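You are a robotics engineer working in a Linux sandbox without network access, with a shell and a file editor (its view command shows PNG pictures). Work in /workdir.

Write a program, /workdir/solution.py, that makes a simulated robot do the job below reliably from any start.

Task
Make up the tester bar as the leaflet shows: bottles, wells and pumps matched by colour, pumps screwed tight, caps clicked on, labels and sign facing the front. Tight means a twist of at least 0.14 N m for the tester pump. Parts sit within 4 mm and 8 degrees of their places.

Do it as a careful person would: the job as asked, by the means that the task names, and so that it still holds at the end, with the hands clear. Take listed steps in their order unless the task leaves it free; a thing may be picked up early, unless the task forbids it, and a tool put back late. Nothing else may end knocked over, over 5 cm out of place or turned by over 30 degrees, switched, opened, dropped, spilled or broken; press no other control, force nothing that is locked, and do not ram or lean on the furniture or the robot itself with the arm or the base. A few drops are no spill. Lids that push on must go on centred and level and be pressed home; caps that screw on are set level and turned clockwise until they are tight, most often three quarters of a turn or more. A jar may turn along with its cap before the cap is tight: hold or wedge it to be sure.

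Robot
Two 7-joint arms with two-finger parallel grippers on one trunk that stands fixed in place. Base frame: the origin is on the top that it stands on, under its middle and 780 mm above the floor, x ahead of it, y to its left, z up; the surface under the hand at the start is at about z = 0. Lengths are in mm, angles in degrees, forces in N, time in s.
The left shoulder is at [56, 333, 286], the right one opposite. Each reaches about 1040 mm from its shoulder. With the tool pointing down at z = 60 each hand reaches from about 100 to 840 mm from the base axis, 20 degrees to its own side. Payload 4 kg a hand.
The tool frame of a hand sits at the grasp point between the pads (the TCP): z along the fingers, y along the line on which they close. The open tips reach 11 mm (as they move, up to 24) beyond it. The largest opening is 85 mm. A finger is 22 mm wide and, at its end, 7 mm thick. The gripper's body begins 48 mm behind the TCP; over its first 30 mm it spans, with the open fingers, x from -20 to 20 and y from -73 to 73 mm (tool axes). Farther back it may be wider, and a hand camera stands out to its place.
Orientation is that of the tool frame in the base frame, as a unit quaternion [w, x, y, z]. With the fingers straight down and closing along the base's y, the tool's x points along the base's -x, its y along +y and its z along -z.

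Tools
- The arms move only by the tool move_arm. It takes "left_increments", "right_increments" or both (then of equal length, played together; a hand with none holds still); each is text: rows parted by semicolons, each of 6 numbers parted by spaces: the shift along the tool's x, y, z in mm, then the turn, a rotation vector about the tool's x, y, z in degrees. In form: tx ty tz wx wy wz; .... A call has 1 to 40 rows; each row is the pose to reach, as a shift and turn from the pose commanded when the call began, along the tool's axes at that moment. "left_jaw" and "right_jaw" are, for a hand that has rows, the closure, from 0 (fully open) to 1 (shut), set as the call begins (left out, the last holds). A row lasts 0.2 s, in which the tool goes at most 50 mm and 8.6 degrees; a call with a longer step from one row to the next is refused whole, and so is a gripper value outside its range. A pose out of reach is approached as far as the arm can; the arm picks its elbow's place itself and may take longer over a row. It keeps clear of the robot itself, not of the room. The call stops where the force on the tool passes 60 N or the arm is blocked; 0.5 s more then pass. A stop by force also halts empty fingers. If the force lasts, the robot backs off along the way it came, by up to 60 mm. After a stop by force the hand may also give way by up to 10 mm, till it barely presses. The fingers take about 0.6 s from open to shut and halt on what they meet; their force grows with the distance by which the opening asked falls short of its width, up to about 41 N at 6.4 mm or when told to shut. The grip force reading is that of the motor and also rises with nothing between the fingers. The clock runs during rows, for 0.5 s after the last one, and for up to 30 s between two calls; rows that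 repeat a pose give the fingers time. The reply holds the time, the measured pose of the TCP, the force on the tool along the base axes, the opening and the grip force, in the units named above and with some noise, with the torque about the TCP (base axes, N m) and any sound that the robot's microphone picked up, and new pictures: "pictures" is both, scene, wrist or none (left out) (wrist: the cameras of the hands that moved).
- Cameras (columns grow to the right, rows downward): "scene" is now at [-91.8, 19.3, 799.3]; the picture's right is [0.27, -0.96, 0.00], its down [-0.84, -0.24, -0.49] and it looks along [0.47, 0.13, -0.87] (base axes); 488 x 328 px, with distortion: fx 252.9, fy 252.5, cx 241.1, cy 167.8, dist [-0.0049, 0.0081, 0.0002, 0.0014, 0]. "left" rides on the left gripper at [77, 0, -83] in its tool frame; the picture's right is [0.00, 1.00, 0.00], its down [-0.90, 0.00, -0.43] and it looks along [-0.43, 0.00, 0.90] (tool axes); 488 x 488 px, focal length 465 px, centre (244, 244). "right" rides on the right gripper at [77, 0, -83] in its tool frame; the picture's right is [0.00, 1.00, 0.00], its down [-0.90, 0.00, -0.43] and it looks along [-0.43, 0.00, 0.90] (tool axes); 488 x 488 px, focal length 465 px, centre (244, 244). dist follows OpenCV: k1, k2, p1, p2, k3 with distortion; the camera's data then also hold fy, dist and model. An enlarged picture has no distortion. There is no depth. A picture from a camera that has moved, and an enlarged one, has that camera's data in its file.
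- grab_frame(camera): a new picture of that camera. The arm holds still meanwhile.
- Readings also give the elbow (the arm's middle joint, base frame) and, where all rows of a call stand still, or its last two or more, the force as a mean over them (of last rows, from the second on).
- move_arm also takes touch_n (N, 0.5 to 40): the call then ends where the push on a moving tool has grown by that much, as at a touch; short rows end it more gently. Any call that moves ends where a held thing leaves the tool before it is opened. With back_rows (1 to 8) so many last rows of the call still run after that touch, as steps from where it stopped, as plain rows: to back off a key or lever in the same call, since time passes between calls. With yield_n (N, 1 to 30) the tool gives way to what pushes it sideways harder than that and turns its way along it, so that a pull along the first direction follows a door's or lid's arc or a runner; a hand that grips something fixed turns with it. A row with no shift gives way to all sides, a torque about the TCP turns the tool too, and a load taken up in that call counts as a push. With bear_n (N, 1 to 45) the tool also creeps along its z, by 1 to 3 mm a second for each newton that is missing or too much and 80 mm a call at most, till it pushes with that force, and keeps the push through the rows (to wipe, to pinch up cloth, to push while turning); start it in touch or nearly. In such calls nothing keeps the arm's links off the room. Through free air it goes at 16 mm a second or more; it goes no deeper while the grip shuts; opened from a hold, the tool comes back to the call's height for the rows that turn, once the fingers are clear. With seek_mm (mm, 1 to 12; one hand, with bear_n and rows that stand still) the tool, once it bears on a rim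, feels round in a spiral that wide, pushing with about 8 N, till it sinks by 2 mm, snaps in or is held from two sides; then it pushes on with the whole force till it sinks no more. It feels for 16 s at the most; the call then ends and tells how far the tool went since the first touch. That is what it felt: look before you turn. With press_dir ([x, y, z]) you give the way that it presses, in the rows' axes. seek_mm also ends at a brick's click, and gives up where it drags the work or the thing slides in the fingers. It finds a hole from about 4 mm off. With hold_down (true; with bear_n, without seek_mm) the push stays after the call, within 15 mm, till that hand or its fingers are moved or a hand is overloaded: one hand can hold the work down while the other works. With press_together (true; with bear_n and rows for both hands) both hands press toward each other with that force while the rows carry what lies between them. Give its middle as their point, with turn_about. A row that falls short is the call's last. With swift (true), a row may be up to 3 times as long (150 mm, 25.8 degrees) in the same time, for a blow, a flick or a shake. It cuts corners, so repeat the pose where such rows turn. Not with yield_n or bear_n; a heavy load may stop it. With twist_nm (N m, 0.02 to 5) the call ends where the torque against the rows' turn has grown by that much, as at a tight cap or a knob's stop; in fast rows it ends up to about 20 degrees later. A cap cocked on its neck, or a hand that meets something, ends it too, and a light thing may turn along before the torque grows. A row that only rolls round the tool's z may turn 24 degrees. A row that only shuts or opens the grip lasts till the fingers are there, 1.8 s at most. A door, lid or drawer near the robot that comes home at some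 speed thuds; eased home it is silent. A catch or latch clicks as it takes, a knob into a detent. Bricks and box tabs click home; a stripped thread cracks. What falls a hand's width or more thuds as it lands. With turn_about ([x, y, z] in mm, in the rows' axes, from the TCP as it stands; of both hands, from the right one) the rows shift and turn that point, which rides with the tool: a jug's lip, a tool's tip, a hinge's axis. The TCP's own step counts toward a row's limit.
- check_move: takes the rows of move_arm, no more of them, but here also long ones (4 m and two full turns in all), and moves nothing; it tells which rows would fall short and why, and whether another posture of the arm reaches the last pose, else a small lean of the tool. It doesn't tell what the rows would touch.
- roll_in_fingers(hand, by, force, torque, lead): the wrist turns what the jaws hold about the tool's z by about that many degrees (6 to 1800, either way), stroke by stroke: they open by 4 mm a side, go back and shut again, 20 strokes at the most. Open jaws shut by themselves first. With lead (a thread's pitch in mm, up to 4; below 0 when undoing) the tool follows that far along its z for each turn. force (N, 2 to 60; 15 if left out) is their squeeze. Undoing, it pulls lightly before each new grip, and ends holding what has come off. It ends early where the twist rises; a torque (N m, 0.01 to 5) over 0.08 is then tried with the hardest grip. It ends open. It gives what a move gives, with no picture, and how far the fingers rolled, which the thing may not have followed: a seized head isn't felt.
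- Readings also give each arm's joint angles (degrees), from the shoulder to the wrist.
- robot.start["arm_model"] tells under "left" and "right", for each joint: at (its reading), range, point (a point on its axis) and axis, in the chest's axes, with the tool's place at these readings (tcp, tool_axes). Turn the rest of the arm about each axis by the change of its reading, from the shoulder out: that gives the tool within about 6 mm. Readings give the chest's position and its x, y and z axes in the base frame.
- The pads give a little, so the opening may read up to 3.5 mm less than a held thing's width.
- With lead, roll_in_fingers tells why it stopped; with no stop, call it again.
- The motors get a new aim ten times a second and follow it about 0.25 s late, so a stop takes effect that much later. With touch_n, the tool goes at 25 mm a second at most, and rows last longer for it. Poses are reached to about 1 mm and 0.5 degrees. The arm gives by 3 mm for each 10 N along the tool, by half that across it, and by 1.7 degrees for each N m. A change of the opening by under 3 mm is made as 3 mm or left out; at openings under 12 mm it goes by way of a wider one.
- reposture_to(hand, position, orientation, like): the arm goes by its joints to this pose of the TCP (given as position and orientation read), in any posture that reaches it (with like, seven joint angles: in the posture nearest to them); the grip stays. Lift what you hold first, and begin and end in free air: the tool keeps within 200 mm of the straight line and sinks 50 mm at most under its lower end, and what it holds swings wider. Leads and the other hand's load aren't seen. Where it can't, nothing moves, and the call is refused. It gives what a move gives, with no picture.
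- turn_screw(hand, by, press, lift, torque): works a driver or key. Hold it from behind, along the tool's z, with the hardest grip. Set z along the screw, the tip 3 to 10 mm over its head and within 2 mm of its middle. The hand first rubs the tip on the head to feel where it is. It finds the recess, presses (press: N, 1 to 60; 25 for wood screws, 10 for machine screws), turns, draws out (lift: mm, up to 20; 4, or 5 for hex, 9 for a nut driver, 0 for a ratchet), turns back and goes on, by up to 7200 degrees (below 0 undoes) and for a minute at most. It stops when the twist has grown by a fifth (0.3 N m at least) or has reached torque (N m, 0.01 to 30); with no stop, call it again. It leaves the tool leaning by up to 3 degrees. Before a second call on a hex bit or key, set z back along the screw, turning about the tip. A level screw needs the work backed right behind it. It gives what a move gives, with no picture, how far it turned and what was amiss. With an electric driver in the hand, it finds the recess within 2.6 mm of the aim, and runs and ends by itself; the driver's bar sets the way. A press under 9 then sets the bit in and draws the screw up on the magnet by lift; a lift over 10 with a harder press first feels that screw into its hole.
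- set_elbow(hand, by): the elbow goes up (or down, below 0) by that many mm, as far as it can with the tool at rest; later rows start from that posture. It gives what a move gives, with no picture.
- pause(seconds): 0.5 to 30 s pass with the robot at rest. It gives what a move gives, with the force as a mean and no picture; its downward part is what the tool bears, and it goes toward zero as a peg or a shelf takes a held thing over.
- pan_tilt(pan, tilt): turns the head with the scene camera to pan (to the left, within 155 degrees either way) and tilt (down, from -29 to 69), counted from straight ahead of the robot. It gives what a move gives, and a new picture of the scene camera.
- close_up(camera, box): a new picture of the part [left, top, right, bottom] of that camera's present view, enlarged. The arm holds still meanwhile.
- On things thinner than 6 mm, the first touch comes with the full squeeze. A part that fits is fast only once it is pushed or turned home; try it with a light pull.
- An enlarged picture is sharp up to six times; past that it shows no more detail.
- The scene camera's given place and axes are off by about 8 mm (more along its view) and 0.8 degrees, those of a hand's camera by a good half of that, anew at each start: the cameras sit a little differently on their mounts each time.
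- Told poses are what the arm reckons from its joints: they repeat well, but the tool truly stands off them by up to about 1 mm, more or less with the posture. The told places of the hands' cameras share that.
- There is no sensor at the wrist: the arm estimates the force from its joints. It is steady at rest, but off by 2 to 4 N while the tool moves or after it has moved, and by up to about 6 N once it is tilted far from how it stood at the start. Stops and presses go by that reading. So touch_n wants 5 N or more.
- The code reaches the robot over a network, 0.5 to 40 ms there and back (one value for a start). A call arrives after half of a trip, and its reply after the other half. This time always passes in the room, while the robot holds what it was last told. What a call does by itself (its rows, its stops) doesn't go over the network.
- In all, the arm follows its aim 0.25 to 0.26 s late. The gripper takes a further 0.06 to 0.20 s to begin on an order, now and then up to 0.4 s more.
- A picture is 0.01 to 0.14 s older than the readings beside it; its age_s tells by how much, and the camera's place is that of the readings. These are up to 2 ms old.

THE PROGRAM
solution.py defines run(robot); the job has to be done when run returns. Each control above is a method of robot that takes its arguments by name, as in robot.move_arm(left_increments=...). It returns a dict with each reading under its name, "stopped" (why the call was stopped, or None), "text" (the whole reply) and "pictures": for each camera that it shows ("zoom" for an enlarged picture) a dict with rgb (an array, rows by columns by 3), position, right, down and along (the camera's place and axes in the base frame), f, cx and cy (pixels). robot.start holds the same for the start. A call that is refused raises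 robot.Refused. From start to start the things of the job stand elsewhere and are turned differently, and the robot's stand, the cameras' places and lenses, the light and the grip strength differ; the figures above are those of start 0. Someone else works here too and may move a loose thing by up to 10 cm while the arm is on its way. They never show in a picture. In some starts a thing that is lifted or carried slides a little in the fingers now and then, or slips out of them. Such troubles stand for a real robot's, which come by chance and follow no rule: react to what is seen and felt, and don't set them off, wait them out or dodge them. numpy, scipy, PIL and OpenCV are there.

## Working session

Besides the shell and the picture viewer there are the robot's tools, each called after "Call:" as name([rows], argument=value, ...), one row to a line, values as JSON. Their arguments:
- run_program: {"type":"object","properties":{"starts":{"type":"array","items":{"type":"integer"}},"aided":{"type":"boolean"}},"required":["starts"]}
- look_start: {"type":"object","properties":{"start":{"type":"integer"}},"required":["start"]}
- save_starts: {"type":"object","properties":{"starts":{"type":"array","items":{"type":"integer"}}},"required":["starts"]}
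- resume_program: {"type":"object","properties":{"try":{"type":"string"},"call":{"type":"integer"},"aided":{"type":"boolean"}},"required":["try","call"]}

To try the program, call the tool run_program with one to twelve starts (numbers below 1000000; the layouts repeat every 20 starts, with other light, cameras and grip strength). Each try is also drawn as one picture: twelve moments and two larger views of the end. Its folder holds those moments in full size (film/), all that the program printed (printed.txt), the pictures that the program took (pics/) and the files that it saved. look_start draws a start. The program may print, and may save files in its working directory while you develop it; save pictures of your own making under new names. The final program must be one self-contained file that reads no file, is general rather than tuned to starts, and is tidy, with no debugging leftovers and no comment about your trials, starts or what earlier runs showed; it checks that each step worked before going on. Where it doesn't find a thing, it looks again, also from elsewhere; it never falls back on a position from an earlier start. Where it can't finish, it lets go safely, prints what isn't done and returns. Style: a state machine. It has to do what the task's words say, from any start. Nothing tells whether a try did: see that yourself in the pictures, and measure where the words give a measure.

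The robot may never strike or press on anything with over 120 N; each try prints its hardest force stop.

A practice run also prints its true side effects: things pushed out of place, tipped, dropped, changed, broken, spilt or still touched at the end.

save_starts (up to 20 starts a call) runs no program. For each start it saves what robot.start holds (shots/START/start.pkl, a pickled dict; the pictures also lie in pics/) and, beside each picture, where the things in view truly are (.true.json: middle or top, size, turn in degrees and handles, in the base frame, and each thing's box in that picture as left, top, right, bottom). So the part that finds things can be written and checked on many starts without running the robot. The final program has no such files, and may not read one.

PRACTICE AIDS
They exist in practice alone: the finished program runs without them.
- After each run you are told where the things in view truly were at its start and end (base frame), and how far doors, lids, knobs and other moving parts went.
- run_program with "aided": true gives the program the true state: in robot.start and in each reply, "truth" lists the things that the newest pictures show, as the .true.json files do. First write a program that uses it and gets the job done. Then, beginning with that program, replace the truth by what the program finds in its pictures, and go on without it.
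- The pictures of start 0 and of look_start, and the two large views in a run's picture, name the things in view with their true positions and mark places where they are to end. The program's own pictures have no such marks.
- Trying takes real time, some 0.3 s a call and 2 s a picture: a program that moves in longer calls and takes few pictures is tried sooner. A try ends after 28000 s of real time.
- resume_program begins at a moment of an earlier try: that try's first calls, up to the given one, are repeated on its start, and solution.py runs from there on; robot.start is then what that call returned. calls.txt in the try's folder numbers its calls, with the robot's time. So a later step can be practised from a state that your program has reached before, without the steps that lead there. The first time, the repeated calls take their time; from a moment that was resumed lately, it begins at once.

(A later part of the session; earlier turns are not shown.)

```bash
cd /workdir && ls && wc -l src/*.py && cat build.sh && cat src/p1*.py src/p2*.py
```

```text
__pycache__
build.sh
dev
mont.py
pics
runs
shots
solution.py
src
start0
  107 src/p1_geometry.py
  227 src/p2_arm.py
  161 src/p3_shapes.py
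  326 src/p4_vision.py
  242 src/p5_world.py
  147 src/p6_plan.py
  593 src/p7_job.py
 1803 total
#!/bin/bash
cd /workdir
if [ "$1" = dev ]; then cat src/p*.py dev/wrap.py > solution.py; else cat src/p*.py > solution.py; fi
python3 -m py_compile solution.py && wc -l solution.py
"""Makes up the tester bar: bottles into their wells, pumps screwed on, caps clicked on, sign into its slot.

Lengths are in mm and angles in degrees. A pose is a 4 x 4 matrix in the base frame. The frame of a part lies
in the middle of its foot, with z along its axis and x out of its front.
"""
import enum
import itertools
import math
from dataclasses import dataclass, field

import cv2
import numpy as np
from scipy.spatial.transform import Rotation


# ---------------------------------------------------------------- geometry

def shift(x=0.0, y=0.0, z=0.0):
    pose = np.eye(4)
    pose[:3, 3] = x, y, z
    return pose


def turn(x=0.0, y=0.0, z=0.0):
    """The turn by a rotation vector."""
    pose = np.eye(4)
    pose[:3, :3] = cv2.Rodrigues(np.radians([x, y, z]))[0]
    return pose


def inverse(pose):
    result = np.eye(4)
    result[:3, :3] = pose[:3, :3].T
    result[:3, 3] = -pose[:3, 3] @ pose[:3, :3]
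    return result


def apply(pose, points):
    return np.asarray(points, float) @ pose[:3, :3].T + pose[:3, 3]


def as_step(pose):
    """The shift and the rotation vector that make up a pose."""
    return np.r_[pose[:3, 3], Rotation.from_matrix(pose[:3, :3]).as_rotvec(degrees=True)]


def from_step(step):
    return shift(*step[:3]) @ turn(*step[3:6])


def difference(a, b):
    """The distance and the angle between two poses."""
    step = as_step(inverse(a) @ b)
    return np.linalg.norm(step[:3]), np.linalg.norm(step[3:])


def raised(pose, height):
    return shift(z=height) @ pose


def heading(vector):
    return math.degrees(math.atan2(vector[1], vector[0]))


def wrap(angle):
    return (angle + 180.0) % 360.0 - 180.0


def slant(pose):
    """The angle between a frame's z and the vertical."""
    return math.degrees(math.acos(np.clip(pose[2, 2], -1.0, 1.0)))


def downward(side, lean=0.0):
    """A tool that points down with its camera towards `side`; `lean` moves the wrist to that side too."""
    return turn(z=side) @ turn(x=180) @ turn(y=-lean)


def oval(z, half_x, half_y, power=2.0, count=48):
    angle = np.linspace(0.0, 2 * np.pi, count, endpoint=False)
    cos, sin = np.cos(angle), np.sin(angle)
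    radius = (abs(cos) ** power + abs(sin) ** power) ** (-1 / power)
    return np.c_[half_x * radius * cos, half_y * radius * sin, np.full(count, float(z))]


def rectangle(z, half_x, half_y):
    return np.array([[half_x, half_y, z], [-half_x, half_y, z], [-half_x, -half_y, z], [half_x, -half_y, z]], float)


def block(pose, low, high, half_x, half_y, corner=0.0):
    """An obstacle: a box between two heights of a frame, with rounded upright edges."""
    return inverse(pose @ shift(z=(low + high) / 2)), (half_x, half_y, (high - low) / 2), corner


class Obstacles:
    def __init__(self, blocks):
        frames, halves, corners = (np.array(column, float) for column in zip(*blocks))
        self.axes, self.origins = frames[:, :3, :3].transpose(0, 2, 1), frames[:, None, :3, 3]
        self.corners = corners[:, None]
        self.halves = halves[:, None] - self.corners[..., None] * [1, 1, 0]

    def clearance(self, pose, balls):
        """The least gap between the obstacles and balls (x, y, z, radius) that ride on a pose."""
        x, y, z = np.moveaxis(abs(apply(pose, balls[:, :3]) @ self.axes + self.origins) - self.halves, 2, 0)
        flat = np.hypot(np.maximum(x, 0), np.maximum(y, 0)) + np.minimum(np.maximum(x, y), 0) - self.corners
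        gaps = np.hypot(np.maximum(flat, 0), np.maximum(z, 0)) + np.minimum(np.maximum(flat, z), 0)
        return float((gaps - balls[:, 3]).min())


# ---------------------------------------------------------------- the arms

UPPER_ARM, FOREARM, WRIST_TO_TCP = 420.8, 314.3, 309.5
JOINT_LOW = np.array([-165, -115, -165, 16, -165, 12, -172])
JOINT_HIGH = np.array([165, 115, 165, 143, 165, 112, 172])
FULL_OPENING = 85.0
MOST_ROWS = 40
WIDE_BERTH = 22.0
CAMERA_IN_TOOL = shift(77, 0, -83) @ turn(y=-25.45) @ turn(z=90)


class Trouble(Exception):
    """A step didn't work out."""


def rows_between(start, goal, pace):
    step = as_step(inverse(start) @ goal)
    count = max(1, math.ceil(np.linalg.norm(step[:3]) / pace), math.ceil(np.linalg.norm(step[3:]) / 7))
    return [start @ from_step(step * (k + 1) / count) for k in range(count)]


def berths(count, gaps):
    """The room wanted at each step of a way, whose two ends have the given gaps."""
    steps = np.arange(count)
    first, last = np.clip(gaps, 0, 8) - 1
    return np.minimum(np.minimum(first + 5 * steps, last + 5 * steps[::-1]), WIDE_BERTH)


def finger_reach(opening):
    """How far the fingertips stand beyond the TCP."""
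    return 24.0 - 13.0 * (opening / FULL_OPENING) ** 2.5


def hand_balls(opening):
    """The hand as balls (x, y, z, radius) in the tool frame."""
    tip, half, share = finger_reach(opening), opening / 2, opening / FULL_OPENING
    heel = np.array([half + 23, tip - 52])
    knuckle = np.array([52 + 15 * share, -63 - 27 * share])
    finger = [(x, half + 3, tip - 2.5, 3) for x in (-8.5, 0, 8.5)]
    finger += [(x, half + 7, tip - back, 7) for x in (-5, 5) for back in (12, 20, 28, 36)]
    finger += [(x, half + 9, tip - back, 9) for x in (-11, 11) for back in (46, 58)]
    finger += [(x, *(heel + (knuckle - heel) * t), 10) for x in (-6, 6) for t in (0, 0.25, 0.5, 0.75, 1)]
    finger += [(0, 38, -92, 20), (0, 0, -59, 12), (14, 14, -59, 12), (-14, 14, -59, 12), (0, 26, -59, 12)]
    finger += [(x, 5, z, 12) for x in (76, 91) for z in (-92, -106)]
    finger += [(x, y, -152, 19) for x, y in ((66, 0), (66, 28), (38, 30))]
    finger += [(-44, 9, z, 13) for z in (-96, -112)] + [(50, 0, -108, 16)]
    trunk = [(0, 0, z, 39) for z in (-92, -115, -138)] + [(0, 0, z, 48) for z in range(-185, -336, -30)]
    return np.vstack([finger, np.array(finger) * [1, -1, 1, 1], trunk])


class Arm:
    """One arm: its readings, its kinematics with the elbow up, and its moves."""

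    def __init__(self, robot, side):
        self.robot, self.side = robot, side
        self.sign = 1 if side == 'left' else -1
        self.directions = np.array([-self.sign, 1, self.sign, 1, self.sign, 1, self.sign])
        base = robot.start['arm_model'][side]['point'][0]
        self.shoulder = np.array([base[0], base[1], 0.0]) + robot.start['chest position']
        self.mount, self.white = np.zeros(6), np.ones(3, np.float32)
        self.snapped = False
        self.read(robot.start)

    def read(self, reply):
        w, x, y, z = reply[self.side + '_orientation']
        self.pose = shift(*reply[self.side + '_position'])
        self.pose[:3, :3] = Rotation.from_quat([x, y, z, w]).as_matrix()
        self.angles = np.array(reply[self.side + '_joint angles']) * self.directions
        self.opening = reply[self.side + '_opening']
        self.force = np.array(reply[self.side + '_contact_force'])
        self.torque = np.array(reply[self.side + '_wrist_torque'])
        self.snapped |= 'snap' in reply.get('text', '')
        return reply

    def angles_for(self, pose):
        """The joint angles that reach a pose with the elbow up, or None."""
        wrist = pose[:3, 3] - pose[:3, 2] * WRIST_TO_TCP - self.shoulder
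        span = np.linalg.norm(wrist)
        if not UPPER_ARM - FOREARM < span < UPPER_ARM + FOREARM:
            return None
        bend = math.acos((span ** 2 - UPPER_ARM ** 2 - FOREARM ** 2) / (2 * UPPER_ARM * FOREARM))
        pitch = math.acos(wrist[2] / span) - math.atan2(FOREARM * math.sin(bend), UPPER_ARM + FOREARM * math.cos(bend))
        swing, pitch, bend = heading(wrist), math.degrees(pitch), math.degrees(bend)
        rest = inverse(turn(z=swing) @ turn(y=pitch + bend)) @ pose
        return np.array([swing, pitch, 0.0, bend, heading(rest[:2, 2]), slant(rest), heading(rest[2, :2] * [1, -1])])

    def pose_at(self, angles):
        swing, pitch, _, bend, twist, nod, roll = angles
        return (shift(*self.shoulder) @ turn(z=swing) @ turn(y=pitch) @ shift(z=UPPER_ARM) @ turn(y=bend)
                @ shift(z=FOREARM) @ turn(z=twist) @ turn(y=nod) @ shift(z=WRIST_TO_TCP) @ turn(z=roll + 180))

    def leeway(self, pose):
        """How far the joints stay inside their working range at a pose; below 0 if it is out of reach."""
        angles = self.angles_for(pose)
        return -1.0 if angles is None else float(np.minimum(angles - JOINT_LOW, JOINT_HIGH - angles).min())

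    def play(self, poses, opening=None, **options):
        """Runs through poses, one to a row, in one call."""
        origin = inverse(self.pose)
        rows = (' '.join('%.2f' % value for value in as_step(origin @ pose)) for pose in poses)
        options[self.side + '_increments'] = '; '.join(rows)
        if opening is not None:
            options[self.side + '_jaw'] = float(np.clip(1 - opening / FULL_OPENING, 0, 1))
        return self.read(self.robot.move_arm(**options))

    def move(self, goal, pace=35.0, rest=0, **options):
        """Goes straight to a pose at `pace` mm a row and stands there for `rest` rows."""
        pace = max(pace, difference(self.pose, goal)[0] / (MOST_ROWS - rest - 1))
        return self.play(rows_between(self.pose, goal, pace) + [goal] * rest, **options)

    def go(self, *poses, pace=35.0):
        """A move through free air by way of some poses, which has to arrive."""
        rows = [row for ends in itertools.pairwise((self.pose, *poses)) for row in rows_between(*ends, pace)]
        for first in range(0, len(rows), MOST_ROWS):
            call = rows[first:first + MOST_ROWS]
            stopped = self.play(call)['stopped']
            if stopped or difference(self.pose, call[-1])[0] > 8:
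                raise Trouble('the %s arm fell short of its aim (%s)' % (self.side, stopped or 'out of reach'))

    def settle(self, goal, within=0.35):
        """Takes out what is left between the tool and a pose nearby."""
        for _ in range(3):
            distance, angle = difference(self.pose, goal)
            if distance < within and angle < within:
                break
            self.move(goal, rest=1)

    def set_opening(self, opening):
        return self.play([self.pose] * 4, opening)

    def swing_to(self, pose):
        """Goes to a pose by the joints and ends with the elbow up. Tells whether the robot took the order."""
        x, y, z, w = Rotation.from_matrix(pose[:3, :3]).as_quat()
        try:
            reply = self.read(self.robot.reposture_to(
                hand=self.side, position=pose[:3, 3].tolist(), orientation=[float(v) for v in (w, x, y, z)],
                like=(self.angles_for(pose) * self.directions).tolist()))
        except self.robot.Refused:
            return False
        if reply['stopped']:
            raise Trouble('the %s arm was stopped on its way (%s)' % (self.side, reply['stopped']))
        return True

    def way_through(self, poses, step):
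        """The poses on the joints' way through some poses, `step` degrees apart at the most."""
        way = poses[:1]
        for first, last in itertools.pairwise(map(self.angles_for, poses)):
            count = math.ceil((abs(last - first) * [1, 1, 1, 1, 1, 1, 0.4]).max() / step)
            way += [self.pose_at(first + (last - first) * (k + 1) / count) for k in range(count)]
        return way

    def drawn_in(self, pose, height):
        """The upright tool at a handy distance from the shoulder, with the arm's swing and roll of a pose."""
        swing, *_, roll = self.angles_for(pose)
        return shift(*self.shoulder[:2]) @ turn(z=swing) @ shift(400, 0, min(height, 520)) @ downward(-roll)

    def lifted_to(self, pose, height):
        """The pose moved up to a height, or as near to it as the arm reaches."""
        lift = height - pose[2, 3]
        while lift > 0 and self.leeway(raised(pose, lift)) < min(0.0, self.leeway(pose) + 0.5):
            lift -= 10
        return raised(pose, max(lift, 0))

    def free_way(self, goal, obstacles, balls):
        """The corners of the lowest way that keeps the balls off the obstacles.

        It is direct, or steps ahead where it is near the robot, or has the arm drawn in, or both.
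        """
        end_gaps = [obstacles.clearance(pose, balls) for pose in (self.pose, goal)]
        best = (-math.inf, None)
        for rise, ahead, draw in sorted(itertools.product(range(0, 330, 25), (0, 90), (0, 110)), key=sum):
            height = max(self.pose[2, 3], goal[2, 3]) + rise
            ends = [self.lifted_to(pose, height) for pose in (self.pose, goal)]
            steps = [shift(ahead * (pose[0, 3] < 260)) @ pose for pose in ends]
            if any(self.angles_for(pose) is None for pose in ends + steps):
                continue
            corners = [ends[0], steps[0]] + [self.drawn_in(pose, height + 60) for pose in steps if draw] + [steps[1], ends[1]]
            gaps = [obstacles.clearance(pose, balls) for pose in self.way_through(corners, 2.5)]
            spare = (gaps - berths(len(gaps), end_gaps)).min()
            if spare > best[0] + 0.5:
                best = spare, corners
            if spare >= 0:
                break
        if best[0] < -14:
            raise Trouble('there is no free way for the %s arm' % self.side)
        return best[1]

    def travel(self, goal, obstacles, balls):
        """Goes up, across by the joints, and down to a pose."""
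        corners = self.free_way(goal, obstacles, balls)
        if difference(self.pose, corners[0])[0] > 2:
            self.go(corners[0])
        for before, pose in itertools.pairwise(self.way_through(corners, 50)):
            angles = self.angles_for(pose)
            near = abs(angles - self.angles_for(before)).max() < 8 and abs(angles - self.angles).max() < 45
            if near or not self.swing_to(pose):
                self.go(*self.way_through([before, pose], 12)[1:])
        self.go(goal, goal)

    def low_way(self, goal, corners, obstacles, balls):
        """Poses along a line by some corners on the counter, each as low as it safely can be, or None."""
        line = np.vstack([self.pose[:2, 3], *corners, goal[:2, 3]])
        lengths = np.r_[0, np.cumsum(np.linalg.norm(np.diff(line, axis=0), axis=1))]
        first, last = self.angles_for(self.pose), self.angles_for(goal)
        shares = np.linspace(0, 1, 2 + int(max(lengths[-1] / 20, abs(last - first).max() / 6)))
        end_gaps = [obstacles.clearance(pose, balls) for pose in (self.pose, goal)]
        way, heights = [], []
        for share, berth in zip(shares, berths(len(shares), end_gaps)):
            pose = self.pose_at(first + (last - first) * share)
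            pose[:3, 3] = *(np.interp(share * lengths[-1], lengths, column) for column in line.T), 0
            free = (height for height in range(40, 420, 10) if self.leeway(raised(pose, height)) > -1
                    and obstacles.clearance(raised(pose, height), balls) >= berth)
            way.append(pose)
            heights.append(next(free, None))
            if heights[-1] is None:
                return None
        heights[0], heights[-1] = max(heights[0], self.pose[2, 3]), max(heights[-1], goal[2, 3])
        way = [raised(pose, max(heights[max(index - 2, 0):index + 3])) for index, pose in enumerate(way)]
        return way if min(map(self.leeway, way)) > -2 and min(obstacles.clearance(pose, balls) for pose in way) > -1 else None

    def view_pose(self, point, side, distance, slope=0.0):
        """The pose whose camera sees a point from `slope` degrees off the vertical, towards `side`."""
        tool = downward(side, slope - 25.45)
        camera = tool @ CAMERA_IN_TOOL
        return shift(*(np.asarray(point) - camera[:3, 3] - camera[:3, 2] * distance)) @ tool
```

```bash
cd /workdir && cat src/p3*.py src/p4*.py
```

```text
# ---------------------------------------------------------------- the things

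@dataclass(eq=False)
class Shape:
    """What a thing looks like and how much room it takes.

    solids: convex pieces (corners, paint) from the foot up; the paint None stands for the thing's own colour.
    rims: sharp edges (corners, paint, whether it bounds a hole, whether it faces up or down).
    blocks: (low, high, half_x, half_y, corner) for keeping clear of it.
    rests: the poses that it takes on a level top at the origin, the upright one first.
    """
    solids: list
    rims: list
    blocks: list
    rests: list
    round: bool = False
    yaw_step: float = 15.0

    def __post_init__(self):
        self.middle = np.array([0.0, 0.0, (max(self.blocks[0][0], 0) + self.blocks[-1][1]) / 2])
        balls = []
        for low, high, half_x, half_y, _ in self.blocks:
            radius = min(half_x, half_y, (high - low) / 2)
            spans = ((radius - half_x, half_x - radius), (radius - half_y, half_y - radius), (low + radius, high - radius))
            axes = [np.linspace(a, b, 1 + math.ceil((b - a) / 10)) for a, b in spans]
            balls += [(*place, radius + 2) for place in itertools.product(*axes)]
        self.balls = np.array(balls)

    def blocks_at(self, pose):
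        return [block(pose, *sizes) for sizes in self.blocks]


def stack(*rings):
    return np.vstack([oval(*ring) for ring in rings])


def lying(middle, height):
    return shift(z=height) @ turn(y=90) @ shift(z=-middle)


OVAL = 2.6
BOTTLE_HEIGHT, WELL_DEPTH, WELL_PITCH, BAR_HEIGHT = 116.0, 26.0, 78.0, 42.0
SLOT_AHEAD, SLOT_DEPTH = 55.0, 11.0
TUBE_LENGTH = 85.0

BOTTLE = Shape(
    solids=[(stack((2, 15.9, 23.8, OVAL), (90, 15.6, 23.7, OVAL), (95.8, 13.8, 20, 2.3), (101, 11, 11.5)), None),
            (stack((102, 11.7, 11.7), (116, 10.5, 10.5)), None)],
    rims=[(oval(116, 10.5, 10.5), None, False, 1), (oval(116, 8.8, 8.8), None, True, 1)],
    blocks=[(0, 91, 16, 24, 13), (91, 96, 15, 22, 13), (96, 101, 13, 17, 13), (101, 116, 11.3, 11.3, 11.3)],
    rests=[np.eye(4), lying(58, 16)])
PUMP = Shape(
    solids=[(stack((2, 15, 15), (17.1, 15, 15), (18.3, 13.8, 13.8)), None),
            (stack((18.3, 10.2, 10.2), (27, 10.2, 10.2)), 'white'),
            (stack((32, 8.3, 8.3), (46, 8.3, 8.3), (46.5, 7.8, 7.8)), 'white')],
    rims=[],
    blocks=[(-TUBE_LENGTH, 0, 2.5, 2.5, 2.5), (0, 18, 15.3, 15.3, 15.3), (18, 46, 10.3, 10.3, 10.3)],
    rests=[np.eye(4), lying(23, 15.3)], round=True)
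CAP = Shape(
    solids=[(stack((0, 13.25, 13.25), (32.8, 13.25, 13.25), (33.9, 12.1, 12.1)), None)],
    rims=[], blocks=[(0, 34, 13, 13, 13)],
    rests=[np.eye(4), lying(17, 13)], round=True)
SIGN = Shape(
    solids=[(np.vstack([rectangle(0, 2, 75), rectangle(42, 2, 75)]), None)],
    rims=[], blocks=[(0, 42, 2, 75, 0)],
    rests=[np.eye(4), lying(21, 2)], yaw_step=4.0)
WELL = Shape(
    solids=[],
    rims=[(oval(WELL_DEPTH, 20.8, 28.8, OVAL), None, False, 1), (oval(WELL_DEPTH, 18.25, 26.25, OVAL), None, True, 1)],
    blocks=[(0, WELL_DEPTH, 21, 29, 15)], rests=[np.eye(4)])
SLOT = Shape(
    solids=[],
    rims=[(rectangle(SLOT_DEPTH, 5.4, 78.75), None, False, 1), (rectangle(SLOT_DEPTH, 3.9, 77.25), None, True, 1)],
    blocks=[(0, SLOT_DEPTH, 5.5, 79, 0)], rests=[np.eye(4)])
LEAFLET_LEAN = turn(y=-30)
LEAFLET = Shape(
    solids=[(apply(LEAFLET_LEAN @ shift(z=152.5) @ turn(y=90), rectangle(0, 152.5, 211)), 'white')],
    rims=[], blocks=[(0, 305, 2, 211, 0)], rests=[np.eye(4)])


@dataclass(frozen=True)
class Grip:
    side: float           # that the camera is on, counted from the part's front
    height: float         # where on its axis the pads take the part
    width: float          # between the pads
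    penalty: float = 0.0
    along: float = 0.0    # how far from the middle, along y
    exact: bool = True    # the pads set the part straight, so that it can be put into its place


@dataclass(eq=False)
class Kind:
    """How a sort of part is found, held and put in its place."""
    name: str
    shape: Shape
    patch: tuple          # bounds for the area of its patch of paint in a picture
    grips: list
    shut_to: float        # the opening asked to hold it
    most_lean: float      # of the tool against its axis when it is put in
    seat: float           # the height of its foot over the well's floor once it is put in
    entry: float          # how far over that it meets the place's rim
    leftover: float       # the most that may be missing to the seat
    play: float           # how far it may be off to the side and still go in
    face: np.ndarray = None   # points of the print on its front


ALL_ROUND = range(0, 360, 20)
BOTTLES = Kind(
    'bottle', BOTTLE, patch=(500, 7500),
    grips=[Grip(side, height, width, penalty + more, exact=width == 32) for height, penalty in ((65, 0), (81, 8))
           for side, width, more in ((90, 32, 0), (270, 32, 0), (0, 48, 12), (180, 48, 12))],
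    shut_to=0, most_lean=53, seat=0, entry=WELL_DEPTH, leftover=14, play=2.4,
    face=np.mgrid[15.5:16, -10:10:9j, 56:78:12j].reshape(3, -1).T)
PUMPS = Kind(
    'pump', PUMP, patch=(100, 1100), grips=[Grip(side, 11, 30) for side in ALL_ROUND],
    shut_to=0, most_lean=53, seat=107, entry=9 + TUBE_LENGTH, leftover=4.5, play=1.2)
CAPS = Kind(
    'cap', CAP, patch=(250, 2500), grips=[Grip(side, 19, 26.5) for side in ALL_ROUND],
    shut_to=22, most_lean=53, seat=119, entry=29, leftover=5.5, play=1.2)
SIGNS = Kind(
    'sign', SIGN, patch=(250, 9000),
    grips=[Grip(side, height, 4, height / 4 - 7, along) for side in (90, 270) for height in (28, 37, 41) for along in (0, -8)],
    shut_to=0, most_lean=22, seat=0, entry=SLOT_DEPTH, leftover=7, play=2.0,
    face=np.mgrid[2:3, -45:45:31j, 14:34:9j].reshape(3, -1).T)
STEPS = (BOTTLES, PUMPS, CAPS, SIGNS)
THREAD_PITCH, THREAD_TRAVEL = 3.2, 5.0


@dataclass(eq=False)
class Part:
    kind: Kind
    colour: str
    pose: np.ndarray = None     # None while it isn't known where it is
    last_seen: np.ndarray = None
    views: list = field(default_factory=list)   # those that show it at this pose
    oriented: bool = False      # its front or its open end has been made out
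    loose: bool = True

    def __str__(self):
        return '%s %s' % (self.colour, self.kind.name)

    @property
    def shape(self):
        return self.kind.shape

    @property
    def paint(self):
        return 'tinted' if self.kind is PUMPS else self.colour

    @property
    def pieces(self):
        return [(self.shape, self.paint, np.eye(4))]

    @property
    def middle(self):
        return apply(self.pose, self.shape.middle)

    def lose(self, where):
        self.pose, self.last_seen, self.views, self.oriented, self.loose = None, np.array(where), [], False, True


# ---------------------------------------------------------------- seeing

# Each paint as ranges of log(red / green) and log(green / blue), with the softness of their ends.
PAINTS = {
    'brown': ((0.09, 0.33), (0.21, 0.80), 0.05),
    'orange': ((0.40, 2.0), (0.24, 4.0), 0.10),
    'yellow': ((0.16, 0.38), (0.72, 4.0), 0.08),
    'green': ((-4.0, -0.25), (0.14, 4.0), 0.10),
    'red': ((0.35, 4.0), (-0.4, 0.2), 0.10),
    'blue': ((-0.17, -0.045), (-0.14, 0.01), 0.04),
    'white': ((-0.05, 0.06), (-0.06, 0.07), 0.05),
}
COLOURS = ('brown', 'orange', 'yellow', 'green')
MOUNT_SPREAD = np.array([4.5, 4.5, 7.0, 0.45, 0.45, 0.45])
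VIEW_SPREAD = [0.25, 0.25, 0.4]


def sample(image, pixels):
    """The image's values at pixel places of any shape."""
    grid = np.asarray(pixels - 0.5, np.float32).reshape(len(pixels), -1, 2)
    values = cv2.remap(image, grid, None, cv2.INTER_LINEAR, borderMode=cv2.BORDER_REPLICATE)
    return values.reshape(pixels.shape[:-1] + image.shape[2:])


def convex_outline(pixels):
    return cv2.convexHull(pixels.astype(np.float32), returnPoints=False)[:, 0]


def inside(polygon, pixels, margin):
    """Which pixels lie within `margin` of a convex polygon."""
    sides = np.roll(polygon, -1, 0) - polygon
    outward = sides[:, ::-1] * [1, -1] / (np.linalg.norm(sides, axis=1)[:, None] + 1e-9)
    return (pixels @ outward.T - (polygon * outward).sum(1)).max(1) < margin


class View:
    """A picture of a hand's camera, with the place that it was taken from."""

    def __init__(self, arm, picture):
        self.arm, self.tool = arm, arm.pose
        self.told = shift(*picture['position'])
        axes = np.array([picture['right'], picture['down'], picture['along']], float).T
        self.told[:3, :3] = Rotation.from_matrix(axes).as_matrix()
        self.focal, self.centre = picture['f'], np.array([picture['cx'], picture['cy']])
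        self.rgb = cv2.GaussianBlur(np.asarray(picture['rgb'], np.float32), (0, 0), 0.8)
        self.fingers = np.zeros(self.rgb.shape[:2], np.uint8)
        balls = hand_balls(arm.opening)
        balls = balls[balls[:, 2] > -60]
        centres = apply(self.tool, balls[:, :3])
        for centre, pixel, radius in zip(centres, self.project(centres), balls[:, 3]):
            cv2.circle(self.fingers, tuple(int(v) for v in pixel), int((radius + 2.5) * self.scale(centre)), 1, -1)
        self.hidden, self.maps = self.fingers, {}

    @property
    def camera(self):
        return self.told @ from_step(self.arm.mount)

    def project(self, points, camera=None):
        local = apply(inverse(self.camera if camera is None else camera), points)
        return local[..., :2] / np.maximum(local[..., 2:], 5.0) * self.focal + self.centre

    def scale(self, point):
        """Pixels to a millimetre at a point."""
        return self.focal / max(apply(inverse(self.camera), point)[2], 5.0)

    def on_level(self, pixel, height):
        """The point at a height that a pixel shows."""
        camera = self.camera
        ray = camera[:3, :3] @ np.r_[(np.asarray(pixel) - self.centre) / self.focal, 1.0]
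        return camera[:3, 3] + ray * (height - camera[2, 3]) / min(ray[2], -0.1)

    def shows(self, pixels, border=4):
        """Which pixels lie in the picture and aren't covered."""
        size = np.array(self.hidden.shape[::-1])
        column, row = np.clip(pixels, 0, size - 1).astype(int).T
        return ((pixels > border) & (pixels < size - border)).all(-1) & (self.hidden[row, column] == 0)

    def cover(self, things):
        """Leaves out what the fingers and some things (shape, pose) cover."""
        self.hidden = self.fingers.copy()
        for shape, pose in things:
            for corners, _ in shape.solids:
                pixels = np.clip(self.project(apply(pose, corners)), -3000, 3000)
                polygon = pixels[convex_outline(pixels)].astype(np.int32)
                cv2.fillConvexPoly(self.hidden, polygon, 1)
                cv2.polylines(self.hidden, [polygon], True, 1, 5)

    def chroma(self):
        """log(red / green) and log(green / blue) of each pixel, with the camera's cast taken out."""
        logs = np.log(self.rgb / self.arm.white + 12.0)
        return logs[..., :2] - logs[..., 1:]

    def likeness(self, paint):
        """How much each pixel looks like a paint, from 0 to 1; 'tinted' is any colour of the wells."""
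        key = (paint, tuple(self.arm.white))
        if key not in self.maps:
            self.maps[key] = (np.minimum(sum(self.likeness(colour) for colour in COLOURS), 1) if paint == 'tinted'
                              else self.paint_map(paint))
        return self.maps[key]

    def paint_map(self, paint):
        *ranges, softness = PAINTS[paint]
        low, high = np.array(ranges, np.float32).T
        chroma, light = self.chroma(), self.rgb[..., 1] + 1
        likeness = np.clip(np.minimum(chroma - low, high - chroma) / softness + 0.5, 0, 1).prod(2)
        if paint == 'white':
            likeness *= np.clip(3 * light / np.median(light) - 1.5, 0, 1)
        if paint == 'blue':  # the mat has nearly the caps' hue: they are lighter and a little bluer
            mat = (likeness > 0.5) & (self.fingers == 0)
            hue, level = -0.02, 0.65 * np.median(light)
            if mat.mean() > 0.12:
                hue, level = np.percentile(chroma[mat, 1], 60), np.percentile(light[mat], 55)
            bluer = np.clip((hue - cv2.blur(chroma[..., 1], (5, 5))) / 0.04, -1, 1.3)
            likeness *= np.clip(1.5 * (bluer + np.log(light / level) / 0.4) - 0.8, 0, 1)
        return likeness.astype(np.float32)

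    def edge_field(self):
        """The direction of the edges as a vector of twice their angle, of length near 1 where they are clear."""
        if 'edges' not in self.maps:
            logs = np.log(self.rgb + 25.0)
            across, down = cv2.Sobel(logs, -1, 1, 0) / 8, cv2.Sobel(logs, -1, 0, 1) / 8
            xx, yy, xy = (cv2.GaussianBlur((a * b).sum(2), (0, 0), 1.0)
                          for a, b in ((across, across), (down, down), (across, down)))
            self.maps['edges'] = np.dstack([xx - yy, 2 * xy]) / (xx + yy + 0.035 ** 2)[..., None]
        return self.maps['edges']


class Outline:
    """The edges that a thing shows in a view: points in its frame, their pixels, normals and paints."""

    def __init__(self, view, shape, colour, pose, spacing=4.0):
        self.view = view
        camera = inverse(pose) @ view.camera
        eye = camera[2, 3]
        loops = []
        for corners, paint in shape.solids:
            pixels = view.project(corners, camera)
            order = convex_outline(pixels)
            loops.append((corners[order], pixels[order], paint or colour, 1.0))
        bodies = [(corners[:, 2].mean(), pixels, paint) for corners, pixels, paint, _ in loops]
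        for corners, paint, hole, facing in shape.rims:
            if (eye - corners[0, 2]) * facing > 10:
                pixels = view.project(corners, camera)
                order = convex_outline(pixels)
                loops.append((corners[order], pixels[order], paint or colour, -1.0 if hole else 1.0))
        points, normals, paints = [np.zeros((0, 3))], [np.zeros((0, 2))], []
        for index, (corners, pixels, paint, sense) in enumerate(loops):
            sides = np.roll(pixels, -1, 0) - pixels
            lengths = np.linalg.norm(sides, axis=1) + 1e-9
            ends = np.cumsum(lengths)
            count = int(np.clip(ends[-1] / spacing, 8, 160))
            along = (np.arange(count) + 0.5) * ends[-1] / count
            side = np.searchsorted(ends, along)
            share = (1 - (ends[side] - along) / lengths[side])[:, None]
            places = pixels[side] + sides[side] * share
            keep = view.shows(places)
            for other, (level, polygon, other_paint) in enumerate(bodies if index < len(bodies) else []):
                if other != index and (other_paint == paint or abs(level - eye) < abs(bodies[index][0] - eye)):
                    keep &= ~inside(polygon, places, 0.5)
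            points.append((corners[side] + (np.roll(corners, -1, 0) - corners)[side] * share)[keep])
            normals.append((sides[side, ::-1] * [sense, -sense] / lengths[side, None])[keep])
            paints += [paint] * int(keep.sum())
        self.points, self.normals, self.paints = np.vstack(points), np.vstack(normals), np.array(paints)
        self.pixels = view.project(self.points, camera)
        self.scale = view.scale(apply(pose, shape.middle))

    def painted(self, places):
        """The likeness to each point's own paint at pixel places, one row to a point."""
        result = np.zeros(places.shape[:-1], np.float32)
        for paint in set(self.paints):
            chosen = self.paints == paint
            result[chosen] = sample(self.view.likeness(paint), places[chosen])
        return result

    def agreement(self, offsets):
        """For each offset in pixels: how well the edges are there, the paint within them, and the paint without."""
        places = self.pixels[:, None] + offsets
        step = self.normals[:, None] * max(1.3, 1.2 * self.scale)
        across, down = self.normals.T
        doubled = np.c_[across ** 2 - down ** 2, 2 * across * down]
        edges = (sample(self.view.edge_field(), places) * doubled[:, None]).sum(2).mean(0)
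        return edges, self.painted(places - step).mean(0), self.painted(places + 2 * step).mean(0)

    def merit(self, offsets):
        if len(self.points) < 12:
            return np.zeros(len(offsets))
        edges, within, without = self.agreement(offsets)
        return 0.55 * edges + 0.45 * within - 0.15 * without

    def find_edges(self, reach):
        """Where the picture's edges lie along the normals, within `reach` pixels, and how clear each is."""
        step = max(0.5, reach / 24)
        offsets = np.arange(-math.ceil(reach / step) - 2, math.ceil(reach / step) + 3) * step
        places = self.pixels[:, None] + self.normals[:, None] * offsets[:, None]
        tangents = self.normals[:, None, ::-1] * [1, -1]
        profile = sum(sample(self.view.rgb, places + tangents * k) for k in (-1.2, 0, 1.2)) / 3
        slope = np.linalg.norm(profile[:, 2:] - profile[:, :-2], axis=2) / (2 * step)
        places, offsets, side = places[:, 1:-1], offsets[1:-1], self.normals[:, None] * 2.0
        fitting = np.clip(0.6 + self.painted(places - side) - 0.7 * self.painted(places + side), 0.15, None)
        peaks = (slope[:, 1:-1] >= slope[:, :-2]) & (slope[:, 1:-1] >= slope[:, 2:])
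        worth = (np.sqrt(slope) * fitting * np.exp(-0.5 * (offsets / reach) ** 2))[:, 1:-1] * peaks
        rows, best = np.arange(len(slope)), worth.argmax(1) + 1
        before, peak, after = (slope[rows, best + k] for k in (-1, 0, 1))
        found = offsets[best] + step * np.clip(0.5 * (before - after) / np.minimum(before - 2 * peak + after, -1e-6), -1, 1)
        return self.pixels + self.normals * found[:, None], peaks.any(1) * np.clip((peak - 1.5) / 4, 0, 1)


def offset_grid(span, count):
    steps = np.linspace(-span, span, count)
    return np.stack(np.meshgrid(steps, steps), -1).reshape(-1, 2)


def sightings(pieces, pose, views, reach, search):
    """The edges near the outlines of pieces: (view's index, outline, points, edges, clearness, reach in pixels)."""
    seen = []
    for index, view in enumerate(views):
        outlines = [(Outline(view, shape, colour, pose @ place), place) for shape, colour, place in pieces]
        outlines = [(outline, place) for outline, place in outlines if len(outline.points) > 3]
        offset = np.zeros(2)
        if search and outlines:
            offsets = offset_grid(search * outlines[0][0].scale, 1 + 2 * round(search * 1.3))
            offset = offsets[sum(outline.merit(offsets) * len(outline.points) for outline, _ in outlines).argmax()]
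        for outline, place in outlines:
            outline.pixels += offset
            pixels = max(1.6, reach * outline.scale)
            seen.append((index, outline, apply(place, outline.points), *outline.find_edges(pixels), pixels))
    return seen


def fit(pieces, pose, slack, views, reach=2.5, search=0.0, calibrate=False):
    """Moves a pose until the outlines of its pieces (shape, colour, place) lie on the edges in the views.

    `slack` tells how far the pose may be off along and about the axes of a frame: (frame, six spreads).
    The outlines are first slid to their best place within `search` mm; edges are then sought within `reach` mm.
    With `calibrate`, the place of the views' camera on its hand is corrected too.
    Each view may be a little off by itself, and its edges a little wide or narrow.
    """
    frame, spreads = slack
    local = inverse(frame) @ pose
    spreads = np.maximum(np.r_[spreads, MOUNT_SPREAD * calibrate, VIEW_SPREAD * len(views)], 1e-4)
    free = np.flatnonzero(spreads[:12] > 1e-3)
    state = np.zeros(len(spreads))
    state[6:12] = views[0].arm.mount * calibrate

    def misses_at(values, view, outline, points, edges):
        camera = view.told @ from_step(values[6:12]) if calibrate else view.camera
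        pixels = view.project(apply(frame @ from_step(values[:6]) @ local, points), camera)
        return ((pixels - edges) * outline.normals).sum(1)

    for stage, share in enumerate((1.0, 1.0, 0.6, 0.4, 0.25)):
        seen = sightings(pieces, pose, views, reach * share, search if stage == 0 else 0)
        for step in range(4):
            normal, pull = np.diag(spreads ** -2.0), state * spreads ** -2.0
            for index, outline, points, edges, weights, pixels in seen:
                given, own = (views[index], outline, points, edges), slice(12 + 3 * index, 15 + 3 * index)
                misses = misses_at(state, *given)
                slopes = np.zeros((len(points), len(state)))
                for k in free:
                    slopes[:, k] = (misses_at(state[:12] + 0.01 * np.eye(12)[k], *given) - misses) / 0.01
                slopes[:, own] = np.c_[outline.normals * (outline.scale + 1.0), np.ones(len(points))]
                misses += slopes[:, own] @ state[own]
                if stage or step:
                    weights = weights / (1 + (misses / max(0.6, 0.35 * pixels)) ** 2) ** 1.5
                normal += slopes.T @ (slopes * weights[:, None])
                pull += slopes.T @ (misses * weights)
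            state -= np.linalg.solve(normal, pull)
        pose = frame @ from_step(state[:6]) @ local
        if calibrate:
            views[0].arm.mount = state[6:12].copy()
    return pose


def resting_slack(shape, pose, across, height):
    """The slack of a thing that rests on a level top."""
    yaw = 0.0 if shape.round and slant(pose) < 5 else 15.0
    return shift(*apply(pose, shape.middle)), (across, across, height, 0, 0, yaw)


def merit(view, shape, colour, pose):
    """How well a view bears out a thing at a pose, from 0 to 1."""
    outline = Outline(view, shape, colour, pose, spacing=3.0)
    if len(outline.points) < 12:
        return 0.0
    edges, clearness = outline.find_edges(max(3.0, 1.5 * outline.scale))
    misses = ((edges - outline.pixels) * outline.normals).sum(1) / (0.45 + 0.2 * outline.scale)
    close = np.mean(np.sqrt(clearness) * np.exp(-0.5 * misses ** 2))
    return float(math.sqrt(close * max(outline.merit(np.zeros((1, 2)))[0], 0)))


def seeds(view, paint, level, areas):
    """The middles of the patches of a paint whose area in square mm lies between two bounds, the largest first."""
    mask = ((view.likeness(paint) > 0.5) & (view.hidden == 0)).astype(np.uint8)
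    mask = cv2.morphologyEx(cv2.morphologyEx(mask, cv2.MORPH_CLOSE, np.ones((3, 3))), cv2.MORPH_OPEN, np.ones((2, 2)))
    _, _, boxes, middles = cv2.connectedComponentsWithStats(mask)
    found = []
    for area, middle in zip(boxes[1:, cv2.CC_STAT_AREA], middles[1:] + 0.5):
        area /= view.scale(view.on_level(middle, level)) ** 2
        if areas[0] < area < areas[1]:
            found.append((area, middle))
    return [middle for _, middle in sorted(found, key=lambda item: -item[0])]


def match(view, shape, colour, pixel, levels):
    """The pose in which a shape, resting at one of the levels, best explains the picture near a pixel: (merit, pose)."""
    guesses = []
    for level, (index, rest) in itertools.product(levels, enumerate(shape.rests)):
        span = 1 if shape.round and index == 0 else 180 if index == 0 or shape in (CAP, SIGN) else 360
        middle = apply(rest, shape.middle)
        spot = view.on_level(pixel, level + middle[2])
        offsets = offset_grid(22 * view.scale(spot), 23)
        best = (0.0, None)
        for yaw in np.arange(0, span, shape.yaw_step):
            stance = turn(z=yaw) @ shift(*-middle) @ rest
            merits = Outline(view, shape, colour, shift(*spot) @ stance, spacing=6.0).merit(offsets)
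            if merits.max() > best[0]:
                best = merits.max(), shift(*view.on_level(pixel + offsets[merits.argmax()], spot[2])) @ stance
        guesses.append(best)
    guesses.sort(key=lambda guess: -guess[0])
    results = [(0.0, None)]
    for rough, pose in guesses[:3]:
        if rough > max(0.25, 0.75 * guesses[0][0]):
            pose = fit([(shape, colour, np.eye(4))], pose, resting_slack(shape, pose, 5, 0), [view], 3.0)
            results.append((merit(view, shape, colour, pose), pose))
    return max(results, key=lambda result: result[0])
```

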